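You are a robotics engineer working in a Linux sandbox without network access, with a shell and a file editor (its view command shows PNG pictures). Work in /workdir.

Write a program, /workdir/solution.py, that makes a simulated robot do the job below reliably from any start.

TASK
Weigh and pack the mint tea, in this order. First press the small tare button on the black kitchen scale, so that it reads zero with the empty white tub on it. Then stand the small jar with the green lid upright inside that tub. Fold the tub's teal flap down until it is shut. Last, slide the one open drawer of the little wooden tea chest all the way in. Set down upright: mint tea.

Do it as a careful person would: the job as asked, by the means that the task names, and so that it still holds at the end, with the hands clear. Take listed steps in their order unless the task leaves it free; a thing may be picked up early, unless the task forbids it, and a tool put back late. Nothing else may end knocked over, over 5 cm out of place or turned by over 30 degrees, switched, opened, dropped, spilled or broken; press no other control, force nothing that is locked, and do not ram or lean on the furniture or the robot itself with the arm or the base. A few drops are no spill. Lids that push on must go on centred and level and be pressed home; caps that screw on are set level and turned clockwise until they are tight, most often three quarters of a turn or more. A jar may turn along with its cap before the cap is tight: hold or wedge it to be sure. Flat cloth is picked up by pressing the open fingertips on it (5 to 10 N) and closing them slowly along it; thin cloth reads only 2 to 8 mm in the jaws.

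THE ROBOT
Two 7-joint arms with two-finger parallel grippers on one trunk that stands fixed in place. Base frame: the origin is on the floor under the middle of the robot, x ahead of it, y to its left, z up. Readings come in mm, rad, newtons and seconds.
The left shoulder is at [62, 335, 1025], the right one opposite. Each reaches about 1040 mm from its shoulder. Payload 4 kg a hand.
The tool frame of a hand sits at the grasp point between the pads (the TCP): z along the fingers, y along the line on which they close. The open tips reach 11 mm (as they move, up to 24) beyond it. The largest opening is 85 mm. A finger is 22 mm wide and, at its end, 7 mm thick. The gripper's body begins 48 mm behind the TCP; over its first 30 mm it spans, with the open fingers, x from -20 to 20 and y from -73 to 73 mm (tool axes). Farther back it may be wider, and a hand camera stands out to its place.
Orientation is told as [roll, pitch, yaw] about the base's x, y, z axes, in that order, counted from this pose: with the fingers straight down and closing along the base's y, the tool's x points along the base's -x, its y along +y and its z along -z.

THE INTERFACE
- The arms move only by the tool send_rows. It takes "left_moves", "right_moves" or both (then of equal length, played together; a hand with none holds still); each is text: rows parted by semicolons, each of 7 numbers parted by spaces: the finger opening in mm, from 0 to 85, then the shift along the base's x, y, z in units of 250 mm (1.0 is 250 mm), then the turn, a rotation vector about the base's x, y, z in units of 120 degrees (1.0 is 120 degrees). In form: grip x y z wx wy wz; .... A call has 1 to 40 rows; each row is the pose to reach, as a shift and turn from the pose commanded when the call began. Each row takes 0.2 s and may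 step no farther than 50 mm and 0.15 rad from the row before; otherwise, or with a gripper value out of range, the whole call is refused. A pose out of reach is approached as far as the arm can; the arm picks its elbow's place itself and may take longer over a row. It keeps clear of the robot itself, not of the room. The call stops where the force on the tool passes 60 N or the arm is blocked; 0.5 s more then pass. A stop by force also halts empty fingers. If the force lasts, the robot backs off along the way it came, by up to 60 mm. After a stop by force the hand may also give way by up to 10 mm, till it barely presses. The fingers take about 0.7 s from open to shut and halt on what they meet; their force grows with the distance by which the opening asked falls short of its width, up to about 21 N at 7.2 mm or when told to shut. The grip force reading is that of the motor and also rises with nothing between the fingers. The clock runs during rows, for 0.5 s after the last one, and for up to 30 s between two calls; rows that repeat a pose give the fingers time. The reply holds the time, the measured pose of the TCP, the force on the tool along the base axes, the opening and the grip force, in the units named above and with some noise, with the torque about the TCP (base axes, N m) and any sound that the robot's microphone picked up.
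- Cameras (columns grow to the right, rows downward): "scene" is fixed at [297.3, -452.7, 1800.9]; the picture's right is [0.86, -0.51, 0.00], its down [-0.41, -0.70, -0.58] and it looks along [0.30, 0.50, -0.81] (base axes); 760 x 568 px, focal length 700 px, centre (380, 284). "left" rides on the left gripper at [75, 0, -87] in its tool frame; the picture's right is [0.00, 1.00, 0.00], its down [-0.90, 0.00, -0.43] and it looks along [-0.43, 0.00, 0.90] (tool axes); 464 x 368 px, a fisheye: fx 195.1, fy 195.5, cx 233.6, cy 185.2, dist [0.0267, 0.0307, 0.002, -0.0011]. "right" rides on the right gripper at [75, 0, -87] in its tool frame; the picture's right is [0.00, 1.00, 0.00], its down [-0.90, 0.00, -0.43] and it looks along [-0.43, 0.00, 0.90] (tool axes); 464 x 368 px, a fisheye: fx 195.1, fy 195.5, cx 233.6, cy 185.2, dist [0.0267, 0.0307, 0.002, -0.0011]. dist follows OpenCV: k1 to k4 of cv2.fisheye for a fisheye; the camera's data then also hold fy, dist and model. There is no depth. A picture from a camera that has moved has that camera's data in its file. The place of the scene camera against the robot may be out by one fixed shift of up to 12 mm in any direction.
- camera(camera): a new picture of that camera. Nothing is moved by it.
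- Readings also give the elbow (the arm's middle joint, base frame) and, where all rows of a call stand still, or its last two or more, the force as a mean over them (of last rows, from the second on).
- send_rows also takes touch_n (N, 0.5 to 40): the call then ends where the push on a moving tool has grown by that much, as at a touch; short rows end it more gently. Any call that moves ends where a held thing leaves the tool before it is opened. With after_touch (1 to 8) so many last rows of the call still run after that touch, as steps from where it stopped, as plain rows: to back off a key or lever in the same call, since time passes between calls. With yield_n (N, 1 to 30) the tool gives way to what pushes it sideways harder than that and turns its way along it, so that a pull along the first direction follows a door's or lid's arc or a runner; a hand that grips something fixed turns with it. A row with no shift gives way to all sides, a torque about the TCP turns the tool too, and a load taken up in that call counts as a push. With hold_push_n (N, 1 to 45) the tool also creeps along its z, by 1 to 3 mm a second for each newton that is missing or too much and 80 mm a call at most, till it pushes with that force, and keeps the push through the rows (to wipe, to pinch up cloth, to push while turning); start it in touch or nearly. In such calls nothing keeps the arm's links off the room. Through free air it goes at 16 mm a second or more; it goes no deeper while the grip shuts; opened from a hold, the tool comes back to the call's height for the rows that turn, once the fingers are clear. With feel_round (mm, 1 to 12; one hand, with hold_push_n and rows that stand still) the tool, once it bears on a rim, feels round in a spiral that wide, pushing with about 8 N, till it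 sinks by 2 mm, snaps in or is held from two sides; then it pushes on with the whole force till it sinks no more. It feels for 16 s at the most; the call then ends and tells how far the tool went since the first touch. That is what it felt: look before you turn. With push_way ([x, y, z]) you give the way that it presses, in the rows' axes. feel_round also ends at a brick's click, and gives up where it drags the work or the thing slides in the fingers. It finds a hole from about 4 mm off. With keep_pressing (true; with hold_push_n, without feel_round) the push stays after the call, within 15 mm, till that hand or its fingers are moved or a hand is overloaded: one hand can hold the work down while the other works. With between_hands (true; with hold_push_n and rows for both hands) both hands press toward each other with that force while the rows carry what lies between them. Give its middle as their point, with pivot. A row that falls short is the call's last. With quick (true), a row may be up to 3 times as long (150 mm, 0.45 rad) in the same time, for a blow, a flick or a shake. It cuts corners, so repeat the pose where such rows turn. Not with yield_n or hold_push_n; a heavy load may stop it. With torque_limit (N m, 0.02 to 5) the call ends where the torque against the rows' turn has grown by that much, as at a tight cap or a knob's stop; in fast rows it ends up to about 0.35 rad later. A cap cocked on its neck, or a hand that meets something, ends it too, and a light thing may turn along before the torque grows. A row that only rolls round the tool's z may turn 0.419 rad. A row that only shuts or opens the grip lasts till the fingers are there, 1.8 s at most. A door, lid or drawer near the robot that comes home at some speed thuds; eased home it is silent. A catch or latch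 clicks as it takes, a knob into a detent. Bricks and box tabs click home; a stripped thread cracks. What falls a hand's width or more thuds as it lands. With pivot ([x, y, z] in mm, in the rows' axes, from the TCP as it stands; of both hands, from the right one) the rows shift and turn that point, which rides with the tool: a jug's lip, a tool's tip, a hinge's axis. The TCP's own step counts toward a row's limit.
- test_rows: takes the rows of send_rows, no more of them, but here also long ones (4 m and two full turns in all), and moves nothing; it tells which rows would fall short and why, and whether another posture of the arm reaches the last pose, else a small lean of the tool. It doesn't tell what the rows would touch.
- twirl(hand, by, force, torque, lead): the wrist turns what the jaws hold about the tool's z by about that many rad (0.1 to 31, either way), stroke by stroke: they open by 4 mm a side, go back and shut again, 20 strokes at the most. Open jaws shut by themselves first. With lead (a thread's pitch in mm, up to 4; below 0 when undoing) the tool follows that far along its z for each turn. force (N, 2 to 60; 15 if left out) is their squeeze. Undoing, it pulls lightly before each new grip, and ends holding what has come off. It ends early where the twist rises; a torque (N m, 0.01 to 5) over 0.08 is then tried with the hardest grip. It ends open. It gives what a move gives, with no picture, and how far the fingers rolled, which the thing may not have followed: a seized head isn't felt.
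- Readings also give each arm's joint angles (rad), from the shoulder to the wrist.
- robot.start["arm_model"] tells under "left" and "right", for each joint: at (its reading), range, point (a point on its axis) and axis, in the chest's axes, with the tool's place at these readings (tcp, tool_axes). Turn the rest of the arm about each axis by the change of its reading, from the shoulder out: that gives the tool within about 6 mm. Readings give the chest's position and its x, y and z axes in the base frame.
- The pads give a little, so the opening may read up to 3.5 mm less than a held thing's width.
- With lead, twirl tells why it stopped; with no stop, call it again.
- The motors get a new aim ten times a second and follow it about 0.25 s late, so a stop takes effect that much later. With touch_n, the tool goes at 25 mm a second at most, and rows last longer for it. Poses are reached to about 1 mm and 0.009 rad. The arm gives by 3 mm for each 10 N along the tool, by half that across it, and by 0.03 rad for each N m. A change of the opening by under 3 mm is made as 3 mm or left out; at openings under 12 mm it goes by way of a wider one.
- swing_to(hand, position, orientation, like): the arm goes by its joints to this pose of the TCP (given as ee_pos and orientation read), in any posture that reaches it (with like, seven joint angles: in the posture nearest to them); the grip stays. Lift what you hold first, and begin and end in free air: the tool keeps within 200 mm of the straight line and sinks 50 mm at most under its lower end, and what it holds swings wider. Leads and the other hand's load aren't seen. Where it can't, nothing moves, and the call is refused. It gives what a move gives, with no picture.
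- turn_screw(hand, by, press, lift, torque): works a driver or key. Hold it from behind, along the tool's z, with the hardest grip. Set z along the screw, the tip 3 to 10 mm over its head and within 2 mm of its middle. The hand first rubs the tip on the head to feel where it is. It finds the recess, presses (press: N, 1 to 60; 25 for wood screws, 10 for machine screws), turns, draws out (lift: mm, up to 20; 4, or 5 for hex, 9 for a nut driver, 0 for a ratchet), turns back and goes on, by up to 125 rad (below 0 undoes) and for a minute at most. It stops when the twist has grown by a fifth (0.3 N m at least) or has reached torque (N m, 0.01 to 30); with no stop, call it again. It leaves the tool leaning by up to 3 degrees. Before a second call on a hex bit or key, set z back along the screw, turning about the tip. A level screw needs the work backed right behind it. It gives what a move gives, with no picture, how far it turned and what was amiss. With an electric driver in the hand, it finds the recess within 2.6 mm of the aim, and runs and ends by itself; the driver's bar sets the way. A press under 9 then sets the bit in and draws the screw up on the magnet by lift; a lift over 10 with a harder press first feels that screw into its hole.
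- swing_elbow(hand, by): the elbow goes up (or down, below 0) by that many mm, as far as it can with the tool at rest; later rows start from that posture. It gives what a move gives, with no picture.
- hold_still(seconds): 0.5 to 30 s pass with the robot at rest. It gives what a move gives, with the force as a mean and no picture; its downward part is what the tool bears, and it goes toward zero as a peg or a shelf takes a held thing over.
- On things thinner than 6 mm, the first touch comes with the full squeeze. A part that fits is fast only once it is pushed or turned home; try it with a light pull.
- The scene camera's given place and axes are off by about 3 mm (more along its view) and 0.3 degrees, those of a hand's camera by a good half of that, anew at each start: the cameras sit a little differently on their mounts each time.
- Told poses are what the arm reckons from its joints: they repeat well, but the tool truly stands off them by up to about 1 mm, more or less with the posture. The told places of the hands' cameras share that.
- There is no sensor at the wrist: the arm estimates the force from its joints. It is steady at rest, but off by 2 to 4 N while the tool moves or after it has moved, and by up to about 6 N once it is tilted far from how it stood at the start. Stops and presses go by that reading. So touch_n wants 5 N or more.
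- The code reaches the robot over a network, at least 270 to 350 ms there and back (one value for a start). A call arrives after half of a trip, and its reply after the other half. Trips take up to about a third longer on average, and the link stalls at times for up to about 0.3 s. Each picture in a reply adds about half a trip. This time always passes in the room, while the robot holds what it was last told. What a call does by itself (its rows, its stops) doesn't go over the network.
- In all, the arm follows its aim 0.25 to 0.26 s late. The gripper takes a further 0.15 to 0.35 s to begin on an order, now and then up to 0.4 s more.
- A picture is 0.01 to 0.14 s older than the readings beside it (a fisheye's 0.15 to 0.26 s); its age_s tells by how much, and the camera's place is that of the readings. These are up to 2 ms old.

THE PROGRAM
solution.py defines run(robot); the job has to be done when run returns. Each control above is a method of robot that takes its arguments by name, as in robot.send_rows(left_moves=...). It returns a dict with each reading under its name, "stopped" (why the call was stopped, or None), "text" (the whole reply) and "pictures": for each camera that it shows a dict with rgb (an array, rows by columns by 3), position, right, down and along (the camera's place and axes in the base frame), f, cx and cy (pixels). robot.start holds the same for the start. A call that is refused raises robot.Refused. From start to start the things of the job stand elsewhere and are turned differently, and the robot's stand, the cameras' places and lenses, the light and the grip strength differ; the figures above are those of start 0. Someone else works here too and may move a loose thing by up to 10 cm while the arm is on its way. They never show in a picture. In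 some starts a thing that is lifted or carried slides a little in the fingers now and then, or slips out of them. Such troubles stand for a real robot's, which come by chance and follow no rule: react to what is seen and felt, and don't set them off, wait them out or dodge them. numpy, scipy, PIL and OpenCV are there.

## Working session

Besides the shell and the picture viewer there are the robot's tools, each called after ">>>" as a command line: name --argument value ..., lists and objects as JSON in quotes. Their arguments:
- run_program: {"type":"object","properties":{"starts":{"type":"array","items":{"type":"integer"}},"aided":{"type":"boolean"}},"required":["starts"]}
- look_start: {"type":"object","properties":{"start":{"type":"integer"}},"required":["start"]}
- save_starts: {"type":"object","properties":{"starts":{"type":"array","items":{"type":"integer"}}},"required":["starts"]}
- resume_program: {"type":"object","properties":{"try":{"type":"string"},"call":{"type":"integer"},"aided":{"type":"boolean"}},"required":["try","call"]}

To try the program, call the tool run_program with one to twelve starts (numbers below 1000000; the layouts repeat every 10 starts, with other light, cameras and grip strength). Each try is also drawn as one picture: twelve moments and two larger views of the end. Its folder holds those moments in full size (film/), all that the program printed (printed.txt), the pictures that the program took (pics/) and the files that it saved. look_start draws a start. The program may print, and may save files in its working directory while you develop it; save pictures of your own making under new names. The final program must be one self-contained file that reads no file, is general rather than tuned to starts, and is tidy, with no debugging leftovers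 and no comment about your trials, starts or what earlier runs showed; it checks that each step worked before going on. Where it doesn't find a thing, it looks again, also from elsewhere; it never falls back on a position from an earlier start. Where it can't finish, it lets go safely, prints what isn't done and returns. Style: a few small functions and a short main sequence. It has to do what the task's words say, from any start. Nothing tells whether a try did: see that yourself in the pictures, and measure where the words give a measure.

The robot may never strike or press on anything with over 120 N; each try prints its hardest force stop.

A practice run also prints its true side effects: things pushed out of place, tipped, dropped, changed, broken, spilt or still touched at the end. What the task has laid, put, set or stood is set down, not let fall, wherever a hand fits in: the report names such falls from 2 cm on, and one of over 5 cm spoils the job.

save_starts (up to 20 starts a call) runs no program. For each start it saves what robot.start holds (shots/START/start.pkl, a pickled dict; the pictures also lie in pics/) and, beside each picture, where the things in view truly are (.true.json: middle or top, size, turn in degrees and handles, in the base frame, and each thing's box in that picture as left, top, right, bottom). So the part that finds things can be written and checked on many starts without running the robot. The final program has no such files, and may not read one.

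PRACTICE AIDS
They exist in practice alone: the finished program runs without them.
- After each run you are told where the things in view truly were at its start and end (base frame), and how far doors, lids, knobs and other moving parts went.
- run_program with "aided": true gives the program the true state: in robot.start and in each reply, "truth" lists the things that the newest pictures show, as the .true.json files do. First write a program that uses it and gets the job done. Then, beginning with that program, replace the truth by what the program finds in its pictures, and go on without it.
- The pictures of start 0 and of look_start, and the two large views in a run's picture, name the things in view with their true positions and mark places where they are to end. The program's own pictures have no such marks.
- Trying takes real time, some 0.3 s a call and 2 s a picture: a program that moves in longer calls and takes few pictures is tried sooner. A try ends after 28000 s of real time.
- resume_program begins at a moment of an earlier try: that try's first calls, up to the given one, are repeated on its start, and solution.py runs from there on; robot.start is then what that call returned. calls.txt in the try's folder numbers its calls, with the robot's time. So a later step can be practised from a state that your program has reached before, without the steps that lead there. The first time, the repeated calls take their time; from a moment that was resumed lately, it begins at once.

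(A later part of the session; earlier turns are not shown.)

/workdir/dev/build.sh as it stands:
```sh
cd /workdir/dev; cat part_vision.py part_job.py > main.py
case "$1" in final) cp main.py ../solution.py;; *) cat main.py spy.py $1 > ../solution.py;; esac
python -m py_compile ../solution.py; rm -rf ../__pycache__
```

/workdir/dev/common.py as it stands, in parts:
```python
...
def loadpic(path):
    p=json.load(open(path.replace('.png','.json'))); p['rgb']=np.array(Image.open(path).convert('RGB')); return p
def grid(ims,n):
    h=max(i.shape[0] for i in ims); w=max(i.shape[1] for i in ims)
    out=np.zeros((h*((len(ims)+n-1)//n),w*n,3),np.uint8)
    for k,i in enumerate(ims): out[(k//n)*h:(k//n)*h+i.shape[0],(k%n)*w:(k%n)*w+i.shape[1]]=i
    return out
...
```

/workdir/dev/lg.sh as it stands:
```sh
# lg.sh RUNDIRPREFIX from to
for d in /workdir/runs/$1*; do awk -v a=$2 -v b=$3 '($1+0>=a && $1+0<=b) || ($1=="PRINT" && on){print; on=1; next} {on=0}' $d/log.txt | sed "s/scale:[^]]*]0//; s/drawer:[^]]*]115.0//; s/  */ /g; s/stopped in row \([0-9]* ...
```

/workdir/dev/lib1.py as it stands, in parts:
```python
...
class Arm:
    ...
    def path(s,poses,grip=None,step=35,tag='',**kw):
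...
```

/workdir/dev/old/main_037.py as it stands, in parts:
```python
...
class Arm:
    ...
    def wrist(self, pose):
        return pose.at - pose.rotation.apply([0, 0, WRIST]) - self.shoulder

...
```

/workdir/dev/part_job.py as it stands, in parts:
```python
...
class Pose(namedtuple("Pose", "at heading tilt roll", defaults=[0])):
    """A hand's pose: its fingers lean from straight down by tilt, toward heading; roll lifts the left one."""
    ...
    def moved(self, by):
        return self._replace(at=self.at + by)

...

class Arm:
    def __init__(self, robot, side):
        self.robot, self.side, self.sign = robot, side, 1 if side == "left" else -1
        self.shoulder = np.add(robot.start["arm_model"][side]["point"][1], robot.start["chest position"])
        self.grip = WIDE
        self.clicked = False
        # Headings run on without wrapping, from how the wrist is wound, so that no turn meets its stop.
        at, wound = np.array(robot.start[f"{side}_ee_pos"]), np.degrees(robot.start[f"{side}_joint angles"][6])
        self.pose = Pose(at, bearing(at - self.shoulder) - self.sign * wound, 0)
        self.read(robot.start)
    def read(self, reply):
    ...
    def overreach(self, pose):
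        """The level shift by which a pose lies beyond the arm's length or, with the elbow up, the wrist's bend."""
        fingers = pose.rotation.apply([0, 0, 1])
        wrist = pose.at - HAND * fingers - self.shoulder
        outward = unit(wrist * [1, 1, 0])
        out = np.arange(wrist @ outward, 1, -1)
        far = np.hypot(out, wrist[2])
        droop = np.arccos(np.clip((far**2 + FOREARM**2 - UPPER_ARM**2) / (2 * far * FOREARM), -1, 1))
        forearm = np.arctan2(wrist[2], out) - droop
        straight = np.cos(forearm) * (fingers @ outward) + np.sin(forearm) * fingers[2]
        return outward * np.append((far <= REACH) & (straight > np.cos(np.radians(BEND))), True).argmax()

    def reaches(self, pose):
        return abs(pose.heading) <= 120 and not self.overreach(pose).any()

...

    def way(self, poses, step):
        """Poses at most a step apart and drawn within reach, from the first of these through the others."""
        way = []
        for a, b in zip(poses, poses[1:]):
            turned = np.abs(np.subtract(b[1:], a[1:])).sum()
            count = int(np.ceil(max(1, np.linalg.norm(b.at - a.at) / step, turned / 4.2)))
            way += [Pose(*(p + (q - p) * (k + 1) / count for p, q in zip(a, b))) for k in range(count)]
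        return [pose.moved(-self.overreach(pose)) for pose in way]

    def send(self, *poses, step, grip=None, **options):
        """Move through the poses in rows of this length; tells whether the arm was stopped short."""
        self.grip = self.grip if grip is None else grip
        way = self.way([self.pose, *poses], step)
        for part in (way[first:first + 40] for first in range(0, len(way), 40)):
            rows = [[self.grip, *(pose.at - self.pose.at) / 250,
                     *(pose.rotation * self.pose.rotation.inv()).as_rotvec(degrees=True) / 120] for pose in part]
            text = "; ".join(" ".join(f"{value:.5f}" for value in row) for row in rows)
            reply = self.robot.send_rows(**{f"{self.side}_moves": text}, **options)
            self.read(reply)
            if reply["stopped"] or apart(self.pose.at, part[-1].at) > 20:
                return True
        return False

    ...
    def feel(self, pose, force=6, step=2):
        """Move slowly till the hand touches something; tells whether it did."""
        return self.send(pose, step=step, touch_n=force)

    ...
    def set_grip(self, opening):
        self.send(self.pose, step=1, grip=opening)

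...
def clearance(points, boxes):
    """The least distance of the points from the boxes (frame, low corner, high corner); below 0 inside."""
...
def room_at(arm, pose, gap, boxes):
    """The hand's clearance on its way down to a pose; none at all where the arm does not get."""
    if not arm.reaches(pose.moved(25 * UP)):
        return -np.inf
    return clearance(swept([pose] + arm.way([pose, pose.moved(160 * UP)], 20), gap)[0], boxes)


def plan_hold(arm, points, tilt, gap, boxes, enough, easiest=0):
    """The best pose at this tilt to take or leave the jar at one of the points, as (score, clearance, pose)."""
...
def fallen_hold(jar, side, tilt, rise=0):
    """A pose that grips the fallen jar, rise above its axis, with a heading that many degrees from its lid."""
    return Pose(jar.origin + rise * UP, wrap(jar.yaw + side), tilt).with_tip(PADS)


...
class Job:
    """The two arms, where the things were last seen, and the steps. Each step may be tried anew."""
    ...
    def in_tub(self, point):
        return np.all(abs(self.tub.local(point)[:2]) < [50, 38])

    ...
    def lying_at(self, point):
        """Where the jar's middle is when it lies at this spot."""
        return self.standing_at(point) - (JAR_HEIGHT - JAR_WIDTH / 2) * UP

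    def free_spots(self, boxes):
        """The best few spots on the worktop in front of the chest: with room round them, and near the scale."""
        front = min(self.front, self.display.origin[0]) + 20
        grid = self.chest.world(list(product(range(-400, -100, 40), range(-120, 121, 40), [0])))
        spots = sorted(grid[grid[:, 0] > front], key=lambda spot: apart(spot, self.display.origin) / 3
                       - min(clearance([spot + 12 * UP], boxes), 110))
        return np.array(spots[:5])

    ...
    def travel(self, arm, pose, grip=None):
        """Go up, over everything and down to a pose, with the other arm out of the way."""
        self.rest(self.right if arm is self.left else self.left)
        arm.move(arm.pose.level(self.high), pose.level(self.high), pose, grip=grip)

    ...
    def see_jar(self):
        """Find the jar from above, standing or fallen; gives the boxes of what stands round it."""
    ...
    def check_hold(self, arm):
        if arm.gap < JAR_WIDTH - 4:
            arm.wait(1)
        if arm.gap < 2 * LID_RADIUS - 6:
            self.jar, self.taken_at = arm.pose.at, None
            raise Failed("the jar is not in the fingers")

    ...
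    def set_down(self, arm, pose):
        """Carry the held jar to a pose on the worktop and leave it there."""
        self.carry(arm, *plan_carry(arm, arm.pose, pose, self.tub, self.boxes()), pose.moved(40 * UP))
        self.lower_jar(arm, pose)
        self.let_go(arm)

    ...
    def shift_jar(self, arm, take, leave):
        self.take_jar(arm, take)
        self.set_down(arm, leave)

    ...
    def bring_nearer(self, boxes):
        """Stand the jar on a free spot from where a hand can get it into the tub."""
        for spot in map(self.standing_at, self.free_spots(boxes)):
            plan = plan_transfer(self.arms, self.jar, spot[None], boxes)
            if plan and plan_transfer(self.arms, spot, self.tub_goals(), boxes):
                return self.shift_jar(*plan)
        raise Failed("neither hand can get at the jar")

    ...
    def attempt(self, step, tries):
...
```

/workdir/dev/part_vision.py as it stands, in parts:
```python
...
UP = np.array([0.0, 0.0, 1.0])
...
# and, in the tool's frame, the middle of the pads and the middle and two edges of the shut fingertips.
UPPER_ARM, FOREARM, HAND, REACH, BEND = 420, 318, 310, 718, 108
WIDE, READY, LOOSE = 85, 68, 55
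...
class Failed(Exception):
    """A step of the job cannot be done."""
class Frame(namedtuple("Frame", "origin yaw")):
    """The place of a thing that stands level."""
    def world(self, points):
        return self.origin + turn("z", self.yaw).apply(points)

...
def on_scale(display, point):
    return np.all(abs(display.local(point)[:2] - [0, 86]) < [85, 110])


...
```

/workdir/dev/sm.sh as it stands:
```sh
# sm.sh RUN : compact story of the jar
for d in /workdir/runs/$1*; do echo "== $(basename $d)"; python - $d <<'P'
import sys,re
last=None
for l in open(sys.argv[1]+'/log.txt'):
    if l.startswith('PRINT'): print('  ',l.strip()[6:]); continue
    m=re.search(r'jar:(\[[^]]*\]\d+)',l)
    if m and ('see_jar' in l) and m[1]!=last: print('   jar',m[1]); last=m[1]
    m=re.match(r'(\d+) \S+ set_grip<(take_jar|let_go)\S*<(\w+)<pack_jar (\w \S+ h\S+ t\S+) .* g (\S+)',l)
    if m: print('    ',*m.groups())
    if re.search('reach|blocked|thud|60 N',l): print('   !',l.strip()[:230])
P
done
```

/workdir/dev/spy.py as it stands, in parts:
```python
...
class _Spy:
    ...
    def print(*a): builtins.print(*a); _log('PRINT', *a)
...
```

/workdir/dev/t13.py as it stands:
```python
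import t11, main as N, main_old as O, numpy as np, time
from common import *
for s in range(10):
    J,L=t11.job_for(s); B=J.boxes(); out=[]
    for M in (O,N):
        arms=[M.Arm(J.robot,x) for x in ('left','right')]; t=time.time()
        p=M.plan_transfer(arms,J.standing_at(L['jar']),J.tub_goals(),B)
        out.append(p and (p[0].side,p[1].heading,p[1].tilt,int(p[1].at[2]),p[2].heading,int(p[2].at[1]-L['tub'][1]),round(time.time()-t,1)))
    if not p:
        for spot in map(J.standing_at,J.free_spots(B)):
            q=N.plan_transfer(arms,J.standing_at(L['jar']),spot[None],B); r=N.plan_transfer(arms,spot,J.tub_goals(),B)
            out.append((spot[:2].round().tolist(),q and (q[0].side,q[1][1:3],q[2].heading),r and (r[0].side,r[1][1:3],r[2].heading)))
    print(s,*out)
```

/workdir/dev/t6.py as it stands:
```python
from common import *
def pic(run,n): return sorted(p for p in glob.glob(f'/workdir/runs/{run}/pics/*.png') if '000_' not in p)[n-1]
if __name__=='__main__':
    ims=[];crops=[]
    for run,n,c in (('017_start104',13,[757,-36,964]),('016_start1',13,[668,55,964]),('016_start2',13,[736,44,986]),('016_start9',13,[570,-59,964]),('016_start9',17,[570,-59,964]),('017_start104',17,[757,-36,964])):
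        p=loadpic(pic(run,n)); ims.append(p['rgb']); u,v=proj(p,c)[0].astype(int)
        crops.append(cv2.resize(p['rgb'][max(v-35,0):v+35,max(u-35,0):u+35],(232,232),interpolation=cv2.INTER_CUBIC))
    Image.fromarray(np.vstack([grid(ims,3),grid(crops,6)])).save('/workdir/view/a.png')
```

```bash
cd /workdir/dev; bash sm.sh 038 | cut -c1-200; grep -h -A2 INJECT ../runs/038_start4[68]/log.txt | cut -c1-220; cat ../runs/038_start43/log.txt | cut -c1-200; python - <<'E'
from common import *
ims=[]
for s in (46,48):
    f=sorted(glob.glob(f'/workdir/runs/038_start{s}/film/*.png')); print([os.path.basename(x) for x in f])
    ims+= [cv2.resize(np.array(Image.open(x).convert('RGB')),(460,344)) for x in f[3:7]]
Image.fromarray(grid(ims,4)).save('/workdir/view/a.png')
E
```

```text
== 038_start40
   jar [662,151,966]0
     30 take_jar into_tub r [660.0,152.1,995.5] h10 t25 46.8
   INJECT 0.33 [561.5,35.5,1093.5]
   pack_jar: the jar is not in the fingers
   jar [529,44,966]0
     43 take_jar into_tub r [527.5,45.2,995.4] h0 t25 48.0
     49 let_go into_tub r [591.0,-181.3,1018.4] h80 t25 54.9
   [True,True,True]
== 038_start41
   jar [766,144,966]0
   pack_jar: the jar is not where it was
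   jar [688,146,966]0
     40 take_jar into_tub r [688.9,146.5,992.8] h10 t30 46.5
   INJECT 0.35 [598.8,52.7,1092.4]
   pack_jar: the jar is not in the fingers
   jar [550,22,966]0
     53 take_jar into_tub r [553.5,22.3,994.9] h-0 t25 46.5
     59 let_go into_tub r [698.8,-68.7,1017.3] h80 t25 55.6
   [True,True,True]
== 038_start42
   jar [571,374,966]0
     30 take_jar into_tub r [572.1,374.8,995.3] h30 t45 47.6
   INJECT 0.32 [584.9,277.0,1094.7]
   pack_jar: the jar is not in the fingers
   jar [613,235,966]0
     43 take_jar into_tub r [614.4,236.6,995.6] h20 t30 46.8
     49 let_go into_tub r [747.5,47.2,1017.5] h60 t30 56.0
   [True,True,True]
== 038_start43
   survey: row 1 steps farther than a row can; nothing moved
   survey: row 1 steps farther than a row can; nothing moved
== 038_start44
   jar [767,48,966]0
     30 take_jar into_tub r [765.2,46.1,994.2] h40 t30 47.7
   INJECT 0.15 [759.7,44.4,1085.1]
   pack_jar: the jar is not in the fingers
   jar [734,65,966]0
     43 take_jar into_tub r [732.3,64.2,995.1] h10 t25 46.7
     49 let_go into_tub r [697.4,-172.2,1016.9] h80 t25 56.0
   [True,True,True]
== 038_start45
   jar [544,-51,966]0
     30 take_jar into_tub r [544.6,-50.3,994.6] h0 t25 47.5
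   INJECT 0.16 [544.9,-51.0,1072.6]
   pack_jar: the jar is not in the fingers
   jar [599,-24,966]0
     43 take_jar into_tub r [600.9,-24.4,993.8] h-0 t25 46.3
     49 let_go into_tub r [731.7,-127.8,1015.8] h80 t25 55.7
   [True,True,True]
== 038_start46
   jar [566,130,966]0
   pack_jar: the jar is not where it was
   jar [542,42,966]0
     40 take_jar into_tub r [542.2,45.9,994.9] h-0 t30 46.8
   INJECT 0.21 [549.6,27.4,1094.1]
   pack_jar: the jar is not in the fingers
   jar [464287,8150,-60023]150
   pack_jar: the jar is not to be seen
   pack_jar: the jar is not to be seen
   [True,True,False]
== 038_start47
   jar [714,127,966]0
     30 take_jar into_tub r [712.9,127.3,993.2] h10 t30 47.2
   INJECT 0.15 [690.3,112.7,1093.7]
   pack_jar: the jar is not in the fingers
   jar [680,113,966]0
   pack_jar: the jar is not where it was
   jar [747,126,966]0
     53 take_jar into_tub r [746.8,126.1,993.5] h0 t40 47.2
     60 let_go into_tub r [612.9,-130.5,1016.6] h90 t40 55.2
   [True,True,True]
== 038_start48
   jar [521,224,966]0
     30 take_jar into_tub r [522.2,226.1,994.7] h-0 t25 46.8
   INJECT 0.19 [518.9,185.9,1092.7]
   pack_jar: the jar is not in the fingers
   jar [464284,8189,-60017]131
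   pack_jar: the jar is not to be seen
   pack_jar: the jar is not to be seen
   pack_jar: the jar is not to be seen
   [True,True,False]
== 038_start49
   survey: row 1 steps farther than a row can; nothing moved
   survey: row 1 steps farther than a row can; nothing moved
PRINT INJECT 0.21 [549.6,27.4,1094.1]
41 105.5 carry<into_tub<pack_jar r [549.3,25.5,1100.0] h-3 t39 F [1.1,0.2,1.7] M -0.13 g 0.0   q [1.1,0.4,0.4,1.5,0.4,0.8,-1.0]
42 107.3 wait<check_hold<carry<into_tub<pack_jar r [549.4,25.6,1099.9] h-3 t39 F [1.2,0.2,1.6] M -0.13 g 0.0   q [1.1,0.4,0.4,1.5,0.4,0.8,-1.0]
--
PRINT INJECT 0.19 [518.9,185.9,1092.7]
31 85.2 carry<into_tub<pack_jar r [518.4,184.5,1095.2] h3 t52 F [2.6,-1.0,-0.5] M -0.06 g 0.0 ['heard: crash']  q [1.3,0.7,0.2,1.1,0.8,1.1,-1.4]
32 87.1 wait<check_hold<carry<into_tub<pack_jar r [518.5,184.5,1094.8] h3 t52 F [2.6,-1.0,-0.5] M -0.07 g 0.0   q [1.3,0.7,0.2,1.1,0.8,1.1,-1.4]
1 8.8 move<overviews<survey l [402.4,297.7,1227.6] h-44 t25 F [1.3,-1.4,-0.6] M 0.25 g 85.2   q [0.2,-0.1,0.3,1.5,-0.3,1.5,0.9]
2 11.7 move<overviews<survey l [440.1,399.9,1226.9] h-20 t42 F [1.1,-2.6,-0.1] M 0.45 g 85.2   q [0.1,-0.3,0.5,1.7,-0.4,1.1,0.9]
PRINT survey: row 1 steps farther than a row can; nothing moved
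3 13.5 move<overviews<survey l [440.2,399.5,1226.9] h-20 t42 F [1.1,-2.7,-0.1] M 0.46 g 85.2   q [0.1,-0.3,0.5,1.7,-0.4,1.1,0.9]
PRINT survey: row 1 steps farther than a row can; nothing moved
['00_0s.png', '01_25s.png', '02_38s.png', '03_59s.png', '04_77s.png', '05_98s.png', '06_111s.png', '07_126s.png', '08_134s.png', '09_155s.png', '10_171s.png', '11_181s.png']
['00_0s.png', '01_25s.png', '02_44s.png', '03_59s.png', '04_81s.png', '05_103s.png', '06_116s.png', '07_137s.png', '08_155s.png', '09_165s.png', '10_186s.png', '11_204s.png']
```

View /workdir/view/a.png

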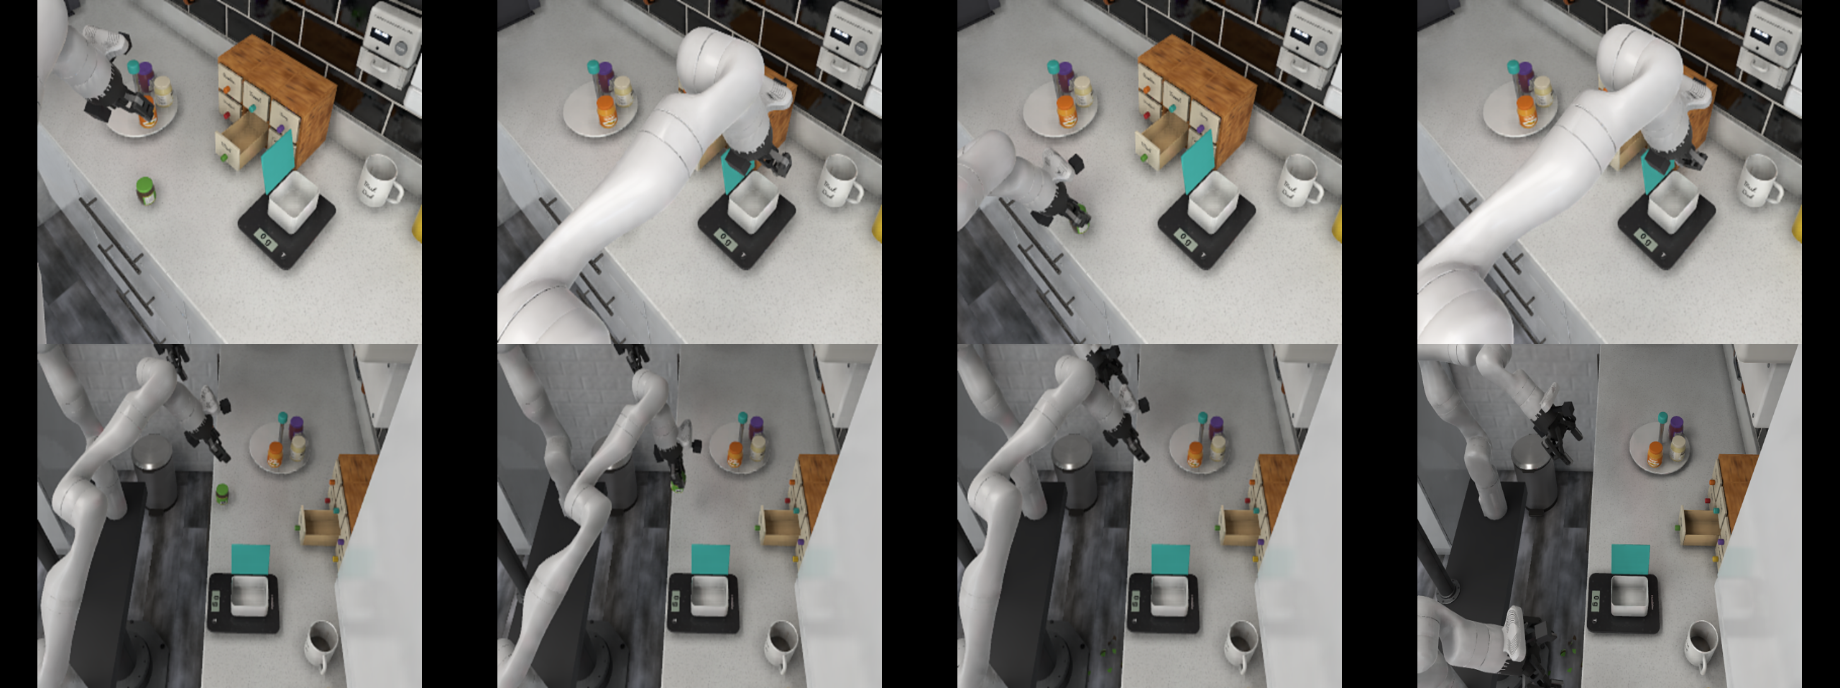

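```bash
cd /workdir/dev; sed -i 's/420, 318, 310, 718, 108/420, 318, 310, 718, 111/' part_vision.py; python - <<'E'
j=open('part_job.py').read()
def rep(a,b):
    global j
    assert j.count(a)==1,a
    j=j.replace(a,b)
rep(j[j.index('        out = np.arange(wrist @ outward'):j.index('    def reaches(')],'''        too_long = max(wrist @ outward - np.sqrt(max(REACH**2 - wrist[2]**2, 0)), 0)
        out = wrist @ outward - too_long - np.arange(120)
        far = np.hypot(out, wrist[2])
        droop = np.arccos(np.clip((far**2 + FOREARM**2 - UPPER_ARM**2) / (2 * far * FOREARM), -1, 1))
        forearm = np.arctan2(wrist[2], out) - droop
        straight = np.cos(forearm) * (fingers @ outward) + np.sin(forearm) * fingers[2]
        return outward * (too_long + np.minimum(straight, np.cos(np.radians(BEND))).argmax())

''')
rep(j[j.index('    def way('):j.index('    def send(')],'''    def way(self, poses, step):
        """Poses about a step apart and drawn within reach, from the first of these through the others."""
        drawn = [pose.moved(-self.overreach(pose)) for pose in in_steps(poses, step)]
        return in_steps([poses[0], *drawn], 1.5 * step)

''')
rep('''class Arm:
''','''def in_steps(poses, step):
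    """Poses at most a step and a small turn apart, from the first of these through the others."""
    way = []
    for a, b in zip(poses, poses[1:]):
        turned = np.abs(np.subtract(b[1:], a[1:])).sum()
        count = int(np.ceil(max(np.linalg.norm(b.at - a.at) / step, turned / 4.2) - 1e-6)) or 1
        way += [Pose(*(p + (q - p) * (k + 1) / count for p, q in zip(a, b))) for k in range(count)]
    return way


class Arm:
''')
open('part_job.py','w').write(j)
E
cat > x_lay.py <<'E'

def _run(robot):
    job = Job(robot)
    if not (job.attempt(job.survey, 2) and job.attempt(job.tare, 4)): return
    rng = np.random.default_rng(int(robot.start['pictures']['scene']['rgb'].sum() % 100000))
    def lay():
        boxes = job.see_jar(); home = job.jar; spots = job.free_spots(boxes)
        if not job.fallen:
            for arm in job.arms[::-1]:
                _, room, take = plan_hold(arm, [job.jar - 18 * UP], -40, READY, boxes, 20, 120 * arm.sign)
                if room > 8:
                    for yaw in (180, 220, 140):
                        leave = fallen_hold(Frame(spots[1] + 24 * UP, yaw), 180, 50)
                        if room_at(arm, leave, READY, boxes) > 8:
                            job.travel(arm, take.moved(60 * UP), grip=READY); arm.feel(take, 8, 5); arm.set_grip(0); job.check_hold(arm)
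                            job.set_down(arm, leave); return
            job.bring_nearer(boxes); raise Failed('again')
    job.attempt(lay, 3)
    def scatter():
        boxes = job.see_jar()
        for _ in range(300):
            c = job.tub.origin + [rng.uniform(-170, 140), rng.uniform(-10, 260), 0]
            if c[0] < job.chest.origin[0] - 385 or on_scale(job.display, c) and not job.in_tub(c): continue
            bed = Frame(job.lying_at(c), rng.uniform(0, 360))
            if clearance(bed.origin[None] - 12 * UP, boxes) > 70: continue
            for arm in job.arms[::-1]:
                for grip in product((0, 180, 90, 270), (20, 35, 50), (3,)):
                    if room_at(arm, fallen_hold(job.fallen, *grip), READY, boxes) > 5 and room_at(arm, fallen_hold(bed, *grip), LOOSE, boxes) > 3 and clearance(bed.world([[x, 24 * np.cos(a), 24 * np.sin(a)] for x in (-26, 0, 26) for a in np.arange(0, 6.28, .4)]), boxes) > 3:
                        print('LAY', bed.origin.round(), round(bed.yaw))
                        return job.shift_jar(arm, fallen_hold(job.fallen, *grip), fallen_hold(bed, *grip))
    job.attempt(scatter, 2)
    job.jar = job.jar + [*rng.normal(0, 30, 2), 0]
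    print('TEST', job.attempt(job.pack_jar, 4))
E
sed -i 's/(\\w+)<pack_jar (/(\\w+) (/' sm.sh; bash build.sh x_lay.py; python t13.py
```

```text
0 ('right', 10, 25, 994, 80, 0, 2.2) ('right', 10, 25, 994, 80, 0, 3.7)
1 ('right', 10, 40, 994, 90, 0, 1.2) ('right', 10, 40, 994, 90, 0, 1.8)
2 ('right', 30, 45, 994, 80, 6, 1.3) ('right', 30, 45, 994, 80, 6, 2.2)
3 ('right', 0, 30, 994, 80, 0, 1.3) ('right', 0, 30, 994, 80, 0, 2.1)
4 ('right', 40, 30, 994, 80, 0, 1.1) ('right', 40, 30, 994, 80, 0, 1.8)
5 ('right', 0, 25, 994, 80, 0, 1.8) ('right', 0, 25, 994, 80, 0, 3.1)
6 ('right', 0, 30, 994, 60, 0, 1.5) ('right', 0, 30, 994, 60, 0, 2.5)
7 ('right', 10, 30, 994, 80, 0, 1.8) ('right', 10, 30, 994, 80, 0, 3.1)
8 ('right', 0, 25, 994, 80, 0, 2.6) ('right', 0, 25, 994, 80, 0, 4.5)
9 ('right', 0, 25, 994, 70, 0, 1.6) ('right', 0, 25, 994, 70, 0, 2.7)
```

>>> run_program --starts '[50,51,53,56,59]'

```text
start 50: the program ran to its end; ended at 274 s after 100 calls; force stops 0; side effects: none; picture: runs/039_start50/film.png
truly, at the start (base frame, mm): kitchen scale tare button middle [489.0, -235.0, 959.0], slid to -0.0 (shut 0.0, open 2.0); mint tea jar middle [662.0, 151.0, 966.0], turned -62.0 degrees; dummy keeper tub top [593.0, -180.0, 961.0], turned 0.0 degrees; dummy keeper lid middle [593.0, -122.0, 1071.0], turned to 105.0 degrees (shut 0.0, open 105.0); mint tea drawer middle [846.0, 50.0, 972.0], slid to 115.0 (shut 0.0, open 115.0); dummy keeper tub middle [593.0, -180.0, 988.0], turned 0.0 degrees; kitchen scale middle [575.0, -180.0, 949.0], turned -90.0 degrees
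truly, at the end (base frame, mm): kitchen scale tare button middle [489.0, -235.0, 959.0], slid to -0.0 (shut 0.0, open 2.0); mint tea jar middle [590.0, -180.0, 988.0], turned -113.0 degrees; dummy keeper tub top [593.0, -180.0, 961.0], turned 0.0 degrees; dummy keeper lid middle [593.0, -122.0, 1071.0], turned to 105.0 degrees (shut 0.0, open 105.0); mint tea drawer middle [846.0, 50.0, 972.0], slid to 115.0 (shut 0.0, open 115.0); dummy keeper tub middle [593.0, -180.0, 988.0], turned 0.0 degrees; kitchen scale middle [575.0, -180.0, 949.0], turned -90.0 degrees; used tea mug middle [795.0, -317.0, 986.0], turned -90.0 degrees; used beaker middle [795.0, -450.0, 985.0], turned -90.0 degrees; mango baby food middle [716.0, 316.0, 995.0], turned -18.0 degrees; baby jar carousel middle [740.0, 390.0, 969.0], turned to -0.0 degrees (shut 0.0, open 360.0)
truly, parts that move: kitchen scale tare button slides from 0 (shut) to 2 (open) mm: -0 at the start, -0 to 1 on the way, -0 at the end; dummy keeper lid turns from 0 (shut) to 105 (open) degrees: 105 at the start, 105 to 105 on the way, 105 at the end; mint tea drawer slides from 0 (shut) to 115 (open) mm: 115 at the start, 115 to 115 on the way, 115 at the end; baby jar carousel turns from 0 (shut) to 360 (open) degrees: -0 at the start, -0 to -0 on the way, -0 at the end; fennel tea drawer slides from 0 (shut) to 115 (open) mm: 0 at the start, 0 to 0 on the way, 0 at the end; rooibos tea drawer slides from 0 (shut) to 115 (open) mm: 0 at the start, 0 to 0 on the way, 0 at the end; berry tea drawer slides from 0 (shut) to 115 (open) mm: 0 at the start, 0 to 0 on the way, 0 at the end; vegetable top drawer slides from 0 (shut) to 420 (open) mm: 0 at the start, 0 to 0 on the way, 0 at the end
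LAY [557. -28. 965.] 35
scatter: the jar is not where it was
LAY [719.  -3. 965.] 187
TEST True

start 51: the program ran to its end; ended at 341 s after 125 calls; force stops 0; side effects: tea jar tipped; picture: runs/039_start51/film.png
truly, at the start (base frame, mm): kitchen scale tare button middle [594.0, -127.0, 959.0], slid to -0.0 (shut 0.0, open 2.0); mint tea jar middle [766.0, 144.0, 966.0], turned 147.0 degrees; dummy keeper tub top [698.0, -72.0, 961.0], turned 0.0 degrees; dummy keeper lid middle [698.0, -14.0, 1071.0], turned to 105.0 degrees (shut 0.0, open 105.0); mint tea drawer middle [846.0, 50.0, 972.0], slid to 115.0 (shut 0.0, open 115.0)
truly, at the end (base frame, mm): kitchen scale tare button middle [594.0, -127.0, 959.0], slid to -0.0 (shut 0.0, open 2.0); mint tea jar middle [649.0, 104.0, 964.0], turned 12.0 degrees; dummy keeper tub top [698.0, -72.0, 961.0], turned 0.0 degrees; dummy keeper lid middle [698.0, -14.0, 1071.0], turned to 105.0 degrees (shut 0.0, open 105.0); mint tea drawer middle [846.0, 50.0, 972.0], slid to 115.0 (shut 0.0, open 115.0); kitchen scale middle [680.0, -72.0, 949.0], turned -90.0 degrees; dummy keeper tub middle [698.0, -72.0, 988.0], turned 0.0 degrees; mango baby food middle [716.0, 316.0, 995.0], turned -18.0 degrees; vegetable top drawer middle [710.0, 220.0, 790.0], slid to 0.0 (shut 0.0, open 420.0); parsnip baby food middle [803.0, 344.0, 995.0], turned 54.0 degrees; baby jar carousel middle [740.0, 390.0, 969.0], turned to -0.0 degrees (shut 0.0, open 360.0); breakfast tea jar middle [950.0, 152.0, 979.0], turned -98.0 degrees; breakfast tea drawer middle [961.0, 152.0, 972.0], slid to 0.0 (shut 0.0, open 115.0); rooibos tea jar middle [950.0, 152.0, 1062.0], turned -98.0 degrees; fennel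 tea jar middle [950.0, 50.0, 1062.0], turned -105.0 degrees; rooibos tea drawer middle [961.0, 152.0, 1055.0], slid to 0.0 (shut 0.0, open 115.0)
truly, parts that move: kitchen scale tare button slides from 0 (shut) to 2 (open) mm: -0 at the start, -0 to 1.4 on the way, -0 at the end; dummy keeper lid turns from 0 (shut) to 105 (open) degrees: 105 at the start, 105 to 105 on the way, 105 at the end; mint tea drawer slides from 0 (shut) to 115 (open) mm: 115 at the start, 115 to 115 on the way, 115 at the end; baby jar carousel turns from 0 (shut) to 360 (open) degrees: -0 at the start, -0 to -0 on the way, -0 at the end; berry tea drawer slides from 0 (shut) to 115 (open) mm: 0 at the start, 0 to 0 on the way, 0 at the end; fennel tea drawer slides from 0 (shut) to 115 (open) mm: 0 at the start, 0 to 0 on the way, 0 at the end; camomile tea drawer slides from 0 (shut) to 115 (open) mm: 0 at the start, 0 to 0 on the way, 0 at the end; alarm battery flap turns from 0 (shut) to 150 (open) degrees: 0 at the start, 0 to 0 on the way, 0 at the end
lay: the jar is not in the fingers
LAY [765. 115. 963.] 142
pack_jar: the jar is not in the fingers
pack_jar: the jar is not where it was
pack_jar: the jar is not where it was
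pack_jar: the jar is not where it was
TEST False

start 53: the program ran to its end; ended at 309 s after 105 calls; force stops 0; side effects: none; picture: runs/039_start53/film.png
truly, at the start (base frame, mm): kitchen scale tare button middle [538.0, -185.0, 959.0], slid to -0.0 (shut 0.0, open 2.0); mint tea jar middle [767.0, 3.0, 966.0], turned 67.0 degrees; dummy keeper lid middle [642.0, -72.0, 1071.0], turned to 105.0 degrees (shut 0.0, open 105.0); mint tea drawer middle [846.0, 100.0, 972.0], slid to 115.0 (shut 0.0, open 115.0); dummy keeper tub middle [642.0, -130.0, 988.0], turned 0.0 degrees; kitchen scale middle [624.0, -130.0, 949.0], turned -90.0 degrees
truly, at the end (base frame, mm): kitchen scale tare button middle [538.0, -185.0, 959.0], slid to -0.0 (shut 0.0, open 2.0); mint tea jar middle [640.0, -131.0, 988.0], turned 31.0 degrees; dummy keeper lid middle [642.0, -72.0, 1071.0], turned to 105.0 degrees (shut 0.0, open 105.0); mint tea drawer middle [846.0, 100.0, 972.0], slid to 115.0 (shut 0.0, open 115.0); dummy keeper tub middle [642.0, -130.0, 988.0], turned 0.0 degrees; kitchen scale middle [624.0, -130.0, 949.0], turned -90.0 degrees; used tea mug middle [844.0, -267.0, 986.0], turned -90.0 degrees; used beaker middle [844.0, -400.0, 985.0], turned -90.0 degrees; mango baby food middle [716.0, 366.0, 995.0], turned -18.0 degrees; baby jar carousel middle [740.0, 440.0, 969.0], turned to -0.0 degrees (shut 0.0, open 360.0); berry tea jar middle [950.0, -2.0, 1062.0], turned -85.0 degrees
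truly, parts that move: kitchen scale tare button slides from 0 (shut) to 2 (open) mm: -0 at the start, -0 to 1.5 on the way, -0 at the end; dummy keeper lid turns from 0 (shut) to 105 (open) degrees: 105 at the start, 105 to 105 on the way, 105 at the end; mint tea drawer slides from 0 (shut) to 115 (open) mm: 115 at the start, 115 to 115 on the way, 115 at the end; baby jar carousel turns from 0 (shut) to 360 (open) degrees: -0 at the start, -0 to -0 on the way, -0 at the end; berry tea drawer slides from 0 (shut) to 115 (open) mm: 0 at the start, 0 to 0 on the way, 0 at the end; fennel tea drawer slides from 0 (shut) to 115 (open) mm: 0 at the start, 0 to 0 on the way, 0 at the end; camomile tea drawer slides from 0 (shut) to 115 (open) mm: 0 at the start, 0 to 0 on the way, 0 at the end; alarm battery flap turns from 0 (shut) to 150 (open) degrees: 0 at the start, 0 to 0 on the way, 0 at the end
lay: again
LAY [722.  78. 965.] 183
TEST True

start 56: the program ran to its end; ended at 257 s after 89 calls; force stops 0; side effects: none; picture: runs/039_start56/film.png
truly, at the start (base frame, mm): kitchen scale tare button middle [697.0, -235.0, 959.0], slid to -0.0 (shut 0.0, open 2.0); mint tea jar middle [566.0, 130.0, 966.0], turned 97.0 degrees; dummy keeper tub top [801.0, -180.0, 961.0], turned 0.0 degrees; dummy keeper lid middle [801.0, -122.0, 1071.0], turned to 105.0 degrees (shut 0.0, open 105.0); mint tea drawer middle [846.0, 50.0, 972.0], slid to 115.0 (shut 0.0, open 115.0)
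truly, at the end (base frame, mm): kitchen scale tare button middle [697.0, -235.0, 959.0], slid to -0.0 (shut 0.0, open 2.0); mint tea jar middle [802.0, -180.0, 988.0], turned 155.0 degrees; dummy keeper tub top [801.0, -180.0, 961.0], turned 0.0 degrees; dummy keeper lid middle [801.0, -122.0, 1071.0], turned to 105.0 degrees (shut 0.0, open 105.0); mint tea drawer middle [846.0, 50.0, 972.0], slid to 115.0 (shut 0.0, open 115.0); dummy keeper tub middle [801.0, -180.0, 988.0], turned 0.0 degrees; kitchen scale middle [783.0, -180.0, 949.0], turned -90.0 degrees; berry tea jar middle [950.0, -52.0, 1062.0], turned -85.0 degrees; alarm battery flap middle [1044.0, -210.0, 1220.0], turned to 0.0 degrees (shut 0.0, open 150.0); berry tea drawer middle [961.0, -52.0, 1055.0], slid to 0.0 (shut 0.0, open 115.0); alarm test button middle [1046.0, -242.0, 1278.0], slid to -0.0 (shut 0.0, open 3.0); black block battery middle [1069.0, -210.0, 1213.0], turned -90.0 degrees; used tea mug middle [1003.0, -317.0, 986.0], turned -90.0 degrees; camomile tea drawer middle [961.0, -52.0, 972.0], slid to 0.0 (shut 0.0, open 115.0); fennel tea jar middle [950.0, 50.0, 1062.0], turned -105.0 degrees; fennel tea drawer middle [961.0, 50.0, 1055.0], slid to 0.0 (shut 0.0, open 115.0)
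truly, parts that move: kitchen scale tare button slides from 0 (shut) to 2 (open) mm: -0 at the start, -0 to 1.5 on the way, -0 at the end; dummy keeper lid turns from 0 (shut) to 105 (open) degrees: 105 at the start, 105 to 105 on the way, 105 at the end; mint tea drawer slides from 0 (shut) to 115 (open) mm: 115 at the start, 115 to 115 on the way, 115 at the end; baby jar carousel turns from 0 (shut) to 360 (open) degrees: -0 at the start, -0 to -0 on the way, -0 at the end; alarm battery flap turns from 0 (shut) to 150 (open) degrees: 0 at the start, 0 to 0 on the way, 0 at the end; alarm test button slides from 0 (shut) to 3 (open) mm: -0 at the start, -0 to -0 on the way, -0 at the end; berry tea drawer slides from 0 (shut) to 115 (open) mm: 0 at the start, 0 to 0 on the way, 0 at the end; camomile tea drawer slides from 0 (shut) to 115 (open) mm: 0 at the start, 0 to 0 on the way, 0 at the end
LAY [639. -61. 965.] 76
TEST True

start 59: the program ran to its end; ended at 252 s after 90 calls; force stops 0; side effects: none; picture: runs/039_start59/film.png
truly, at the start (base frame, mm): kitchen scale tare button middle [644.0, -162.0, 959.0], slid to -0.0 (shut 0.0, open 2.0); mint tea jar middle [561.0, 119.0, 966.0], turned 89.0 degrees; dummy keeper tub top [748.0, -107.0, 961.0], turned 0.0 degrees; dummy keeper lid middle [748.0, -49.0, 1071.0], turned to 105.0 degrees (shut 0.0, open 105.0); mint tea drawer middle [896.0, 50.0, 972.0], slid to 115.0 (shut 0.0, open 115.0)
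truly, at the end (base frame, mm): kitchen scale tare button middle [644.0, -162.0, 959.0], slid to -0.0 (shut 0.0, open 2.0); mint tea jar middle [748.0, -106.0, 988.0], turned 135.0 degrees; dummy keeper tub top [748.0, -107.0, 961.0], turned 0.0 degrees; dummy keeper lid middle [748.0, -49.0, 1071.0], turned to 105.0 degrees (shut 0.0, open 105.0); mint tea drawer middle [896.0, 50.0, 972.0], slid to 115.0 (shut 0.0, open 115.0); dummy keeper tub middle [748.0, -107.0, 988.0], turned 0.0 degrees; kitchen scale middle [730.0, -107.0, 949.0], turned -90.0 degrees; used tea mug middle [950.0, -244.0, 986.0], turned -90.0 degrees; berry tea jar middle [1000.0, -52.0, 1062.0], turned -85.0 degrees; berry tea drawer middle [1011.0, -52.0, 1055.0], slid to 0.0 (shut 0.0, open 115.0); fennel tea jar middle [1000.0, 50.0, 1062.0], turned -105.0 degrees; camomile tea jar middle [1000.0, -52.0, 979.0], turned -88.0 degrees; fennel tea drawer middle [1011.0, 50.0, 1055.0], slid to 0.0 (shut 0.0, open 115.0); camomile tea drawer middle [1011.0, -52.0, 972.0], slid to 0.0 (shut 0.0, open 115.0); used beaker middle [950.0, -377.0, 985.0], turned -90.0 degrees
truly, parts that move: kitchen scale tare button slides from 0 (shut) to 2 (open) mm: -0 at the start, -0 to 1.2 on the way, -0 at the end; dummy keeper lid turns from 0 (shut) to 105 (open) degrees: 105 at the start, 105 to 105 on the way, 105 at the end; mint tea drawer slides from 0 (shut) to 115 (open) mm: 115 at the start, 115 to 115 on the way, 115 at the end; baby jar carousel turns from 0 (shut) to 360 (open) degrees: -0 at the start, -0 to -0 on the way, -0 at the end; berry tea drawer slides from 0 (shut) to 115 (open) mm: 0 at the start, 0 to 0 on the way, 0 at the end; fennel tea drawer slides from 0 (shut) to 115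 (open) mm: 0 at the start, 0 to 0 on the way, 0 at the end; camomile tea drawer slides from 0 (shut) to 115 (open) mm: 0 at the start, 0 to 0 on the way, 0 at the end; alarm battery flap turns from 0 (shut) to 150 (open) degrees: 0 at the start, 0 to 0 on the way, 0 at the end
LAY [579. -44. 964.] 123
TEST True
```

```bash
cd /workdir/dev; bash sm.sh 039 | cut -c1-200; bash lg.sh 039_start51 80 125 150 | sed 's/ M [-0-9.]*//; s/ q .*//; s/<shift_jar//' | grep -v tub_views; bash lg.sh 039_start50 36 44 150
```

```text
== 039_start50
     31 let_go lay r [564.8,12.8,963.0] h0 t50 56.4
   LAY [557. -28. 965.] 35
   scatter: the jar is not where it was
   LAY [719.  -3. 965.] 187
     53 take_jar scatter r [571.4,12.5,978.3] h3 t20 47.2
     57 let_go scatter r [716.0,-2.8,978.7] h7 t20 55.2
     72 take_jar pack_jar l [711.3,-3.1,971.9] h6 t50 46.4
     77 let_go pack_jar l [534.1,11.0,972.0] h120 t-40 55.6
     90 take_jar pack_jar r [540.7,7.2,995.9] h-0 t25 46.4
     96 let_go pack_jar r [590.4,-177.7,1018.0] h80 t25 55.6
   TEST True
== 039_start51
     29 take_jar lay l [765.4,145.0,988.6] h-20 t20 46.9
   lay: the jar is not in the fingers
   LAY [765. 115. 963.] 142
     47 take_jar scatter l [725.8,106.4,976.0] h39 t20 46.9
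     51 let_go scatter l [762.2,118.0,975.9] h-39 t20 55.4
     66 take_jar pack_jar l [758.9,120.4,969.2] h-39 t50 46.5
     71 let_go pack_jar l [654.0,167.6,979.4] h-120 t-40 55.4
     84 take_jar pack_jar r [659.1,174.5,994.7] h20 t25 47.5
   pack_jar: the jar is not in the fingers
   pack_jar: the jar is not where it was
   pack_jar: the jar is not where it was
   pack_jar: the jar is not where it was
   TEST False
== 039_start53
     29 take_jar lay l [768.1,3.8,990.5] h-0 t30 47.5
     33 let_go lay l [575.3,53.2,991.0] h0 t30 55.7
   lay: again
     46 let_go lay r [607.8,54.1,966.3] h-0 t50 55.7
   LAY [722.  78. 965.] 183
     58 take_jar scatter r [610.5,55.0,976.5] h3 t35 47.5
     62 let_go scatter r [716.2,77.6,977.1] h3 t35 55.7
     77 take_jar pack_jar l [712.9,75.9,971.6] h-0 t50 47.3
     82 let_go pack_jar l [576.4,52.7,973.1] h119 t-40 55.2
     95 take_jar pack_jar r [581.7,42.6,995.2] h-0 t25 46.9
     101 let_go pack_jar r [640.9,-131.1,1016.5] h80 t25 55.2
   TEST True
== 039_start56
     31 let_go lay r [648.3,7.4,964.7] h0 t50 55.2
   LAY [639. -61. 965.] 76
     43 take_jar scatter r [658.0,3.0,976.8] h90 t20 51.9
     47 let_go scatter r [636.1,-59.6,977.0] h-14 t20 60.5
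     62 take_jar pack_jar l [644.8,-54.7,970.8] h-102 t55 46.4
     66 let_go pack_jar l [617.9,8.6,974.3] h-120 t-35 55.7
     79 take_jar pack_jar r [622.2,16.7,994.7] h0 t30 46.4
     85 let_go pack_jar r [802.7,-180.2,1017.0] h51 t30 55.7
   TEST True
== 039_start59
     31 let_go lay r [614.7,87.6,965.7] h0 t50 55.4
   LAY [579. -44. 964.] 123
     43 take_jar scatter r [619.4,81.6,977.0] h-0 t20 46.5
     47 let_go scatter r [576.7,-40.5,983.6] h-57 t20 56.1
     62 take_jar pack_jar l [576.0,-39.1,970.5] h-57 t45 46.5
     67 let_go pack_jar l [621.8,86.1,974.2] h-120 t-45 56.1
     80 take_jar pack_jar r [625.1,92.1,995.0] h-0 t25 46.5
     86 let_go pack_jar r [747.9,-105.5,1022.5] h60 t25 55.4
   TEST True
80 PIC 24 right aim_at_jar<take_jar<into_tub 
81 228.1 move<take_jar<into_tub r [656.2,171.9,1028.0] h20 t25 F [-0.3,-0.2,1.2] g 68.3
82 230.3 feel<take_jar<into_tub r [658.6,174.3,994.3] h20 t25 F [0.2,1.0,0.7] g 68.3
83 PIC 25 right aim_at_jar<take_jar<into_tub 
84 232.9 set_grip<take_jar<into_tub r [659.1,174.5,994.7] h20 t25 F [1.3,1.3,2.5] g 47.5
85 235.1 carry<into_tub r [638.0,143.3,1092.5] h20 t25 F [-0.4,0.9,-0.8] g 18.5 ['stopped in row 7 (right hand): the held thing left the tool;
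86 236.8 wait<check_hold<carry<into_tub r [638.0,143.2,1092.5] h20 t25 F [-0.4,0.7,-0.4] g 0.0
PRINT pack_jar: the jar is not in the fingers
90 246.2 tr<look_down<see_jar r [615.5,120.2,1206.6] h20 t32 F [-0.3,-0.1,-0.6] g 85.1
91 PIC 27 right look_down<see_jar 
92 249.3 tr<look_down<see_jar r [638.0,93.2,1206.9] h19 t32 F [-1.5,0.3,-0.4] g 85.1
93 PIC 28 right look_down<see_jar 
94 255.9 move<rest<travel<take_jar<right_jar r [379.8,-350.4,1206.4] h-0 t25 F [-0.4,1.2,-0.7] g 85.1
95 263.3 tr<take_jar<right_jar l [648.4,104.6,1044.2] h-78 t10 F [-0.5,1.0,1.1] g 68.3
96 PIC 29 left aim_at_jar<take_jar<right_jar 
97 265.8 move<take_jar<right_jar l [646.9,103.3,1007.5] h-75 t10 F [-0.2,-0.3,0.6] g 68.3
98 268.0 feel<take_jar<right_jar l [647.0,103.1,973.4] h-75 t10 F [-2.2,0.4,0.9] g 68.3
99 PIC 30 left aim_at_jar<take_jar<right_jar 
PRINT pack_jar: the jar is not where it was
103 283.0 tr<look_down<see_jar r [638.2,93.4,1207.2] h19 t32 F [0.3,0.8,-1.3] g 85.1
104 PIC 32 right look_down<see_jar 
105 286.0 tr<look_down<see_jar r [637.8,93.1,1206.2] h18 t32 F [0.2,0.3,-0.5] g 85.1
106 PIC 33 right look_down<see_jar 
107 292.6 move<rest<travel<take_jar<right_jar r [379.3,-350.0,1207.1] h-0 t25 F [0.5,0.6,0.9] g 85.1
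108 299.4 tr<take_jar<right_jar l [649.4,105.4,1043.4] h-78 t10 F [-1.6,0.4,-0.1] g 68.3
109 PIC 34 left aim_at_jar<take_jar<right_jar 
110 301.7 move<take_jar<right_jar l [649.1,103.7,1006.9] h-78 t10 F [1.1,2.3,1.1] g 68.3
111 304.0 feel<take_jar<right_jar l [649.3,103.4,973.4] h-78 t10 F [0.6,-0.1,0.1] g 68.3
112 PIC 35 left aim_at_jar<take_jar<right_jar 
PRINT pack_jar: the jar is not where it was
116 319.3 tr<look_down<see_jar r [638.8,91.7,1206.7] h18 t32 F [-0.2,-0.5,-1.3] g 85.1
117 PIC 37 right look_down<see_jar 
118 322.2 tr<look_down<see_jar r [638.9,94.2,1206.9] h18 t32 F [-0.8,0.3,-0.4] g 85.1
119 PIC 38 right look_down<see_jar 
120 328.7 move<rest<travel<take_jar<right_jar r [379.2,-350.8,1206.8] h0 t25 F [0.8,1.1,0.5] g 85.1
121 335.6 tr<take_jar<right_jar l [649.3,103.9,1043.1] h-78 t10 F [0.3,1.5,1.8] g 68.3
122 PIC 39 left aim_at_jar<take_jar<right_jar 
123 338.0 move<take_jar<right_jar l [647.7,105.3,1007.9] h-78 t10 F [0.2,1.8,2.2] g 68.3
124 340.2 feel<take_jar<right_jar l [647.9,104.2,973.6] h-78 t10 F [0.1,1.1,1.5] g 68.3
125 PIC 40 left aim_at_jar<take_jar<right_jar 
PRINT pack_jar: the jar is not where it was
PRINT TEST False
36 106.5 tr<look_down<see_jar<scatter r [573.0,12.0,1204.3] h17 t32 F [0.3,-0.7,0.8] M 0.01 g 85.2 q [0.7,0.4,0.1,1.0,0.2,1.2,-0.4]
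37 PIC 10 right look_down<see_jar<scatter 
PRINT LAY [557. -28. 965.] 35
38 114.5 tr<take_jar<shift_jar<scatter r [572.8,8.0,1047.8] h90 t20 F [-1.2,-0.6,-0.4] M -0.03 g 68.4 q [0.3,0.6,-0.3,1.0,-0.1,1.3,1.1]
39 PIC 11 right aim_at_jar<take_jar<shift_jar<scatter 
40 116.7 move<take_jar<shift_jar<scatter r [572.5,10.3,1012.7] h90 t20 F [-0.5,-2.0,1.9] M 0.11 g 68.4 q [0.3,0.7,-0.3,1.1,-0.1,1.2,1.1]
41 119.1 feel<take_jar<shift_jar<scatter r [572.8,9.5,977.3] h90 t20 F [-0.9,-1.3,3.6] M -0.06 g 68.4 q [0.3,0.7,-0.3,1.2,-0.1,1.1,1.1]
42 PIC 12 right aim_at_jar<take_jar<shift_jar<scatter 
PRINT scatter: the jar is not where it was
43 126.7 tr<look_down<see_jar<scatter r [572.3,13.3,1203.8] h17 t32 F [-0.1,-0.4,1.6] M 0.05 g 68.4 q [0.7,0.4,0.0,1.0,0.2,1.2,-0.4]
44 128.1 set_grip<look_down<see_jar<scatter r [572.4,13.6,1204.8] h17 t32 F [0.4,-0.2,0.9] M 0.04 g 85.2 q [0.7,0.4,0.0,1.0,0.2,1.2,-0.4]
```

```bash
cd /workdir/dev; python - <<'E'
from common import *
from t6 import pic
ims=[loadpic(pic(r,n))['rgb'] for r,n in (('039_start51',29),('039_start51',30),('039_start50',11),('039_start50',12),('037_start104',16),('037_start104',17))]
Image.fromarray(grid(ims,3)).save('/workdir/view/a.png')
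E
```

```text
(no output)
```

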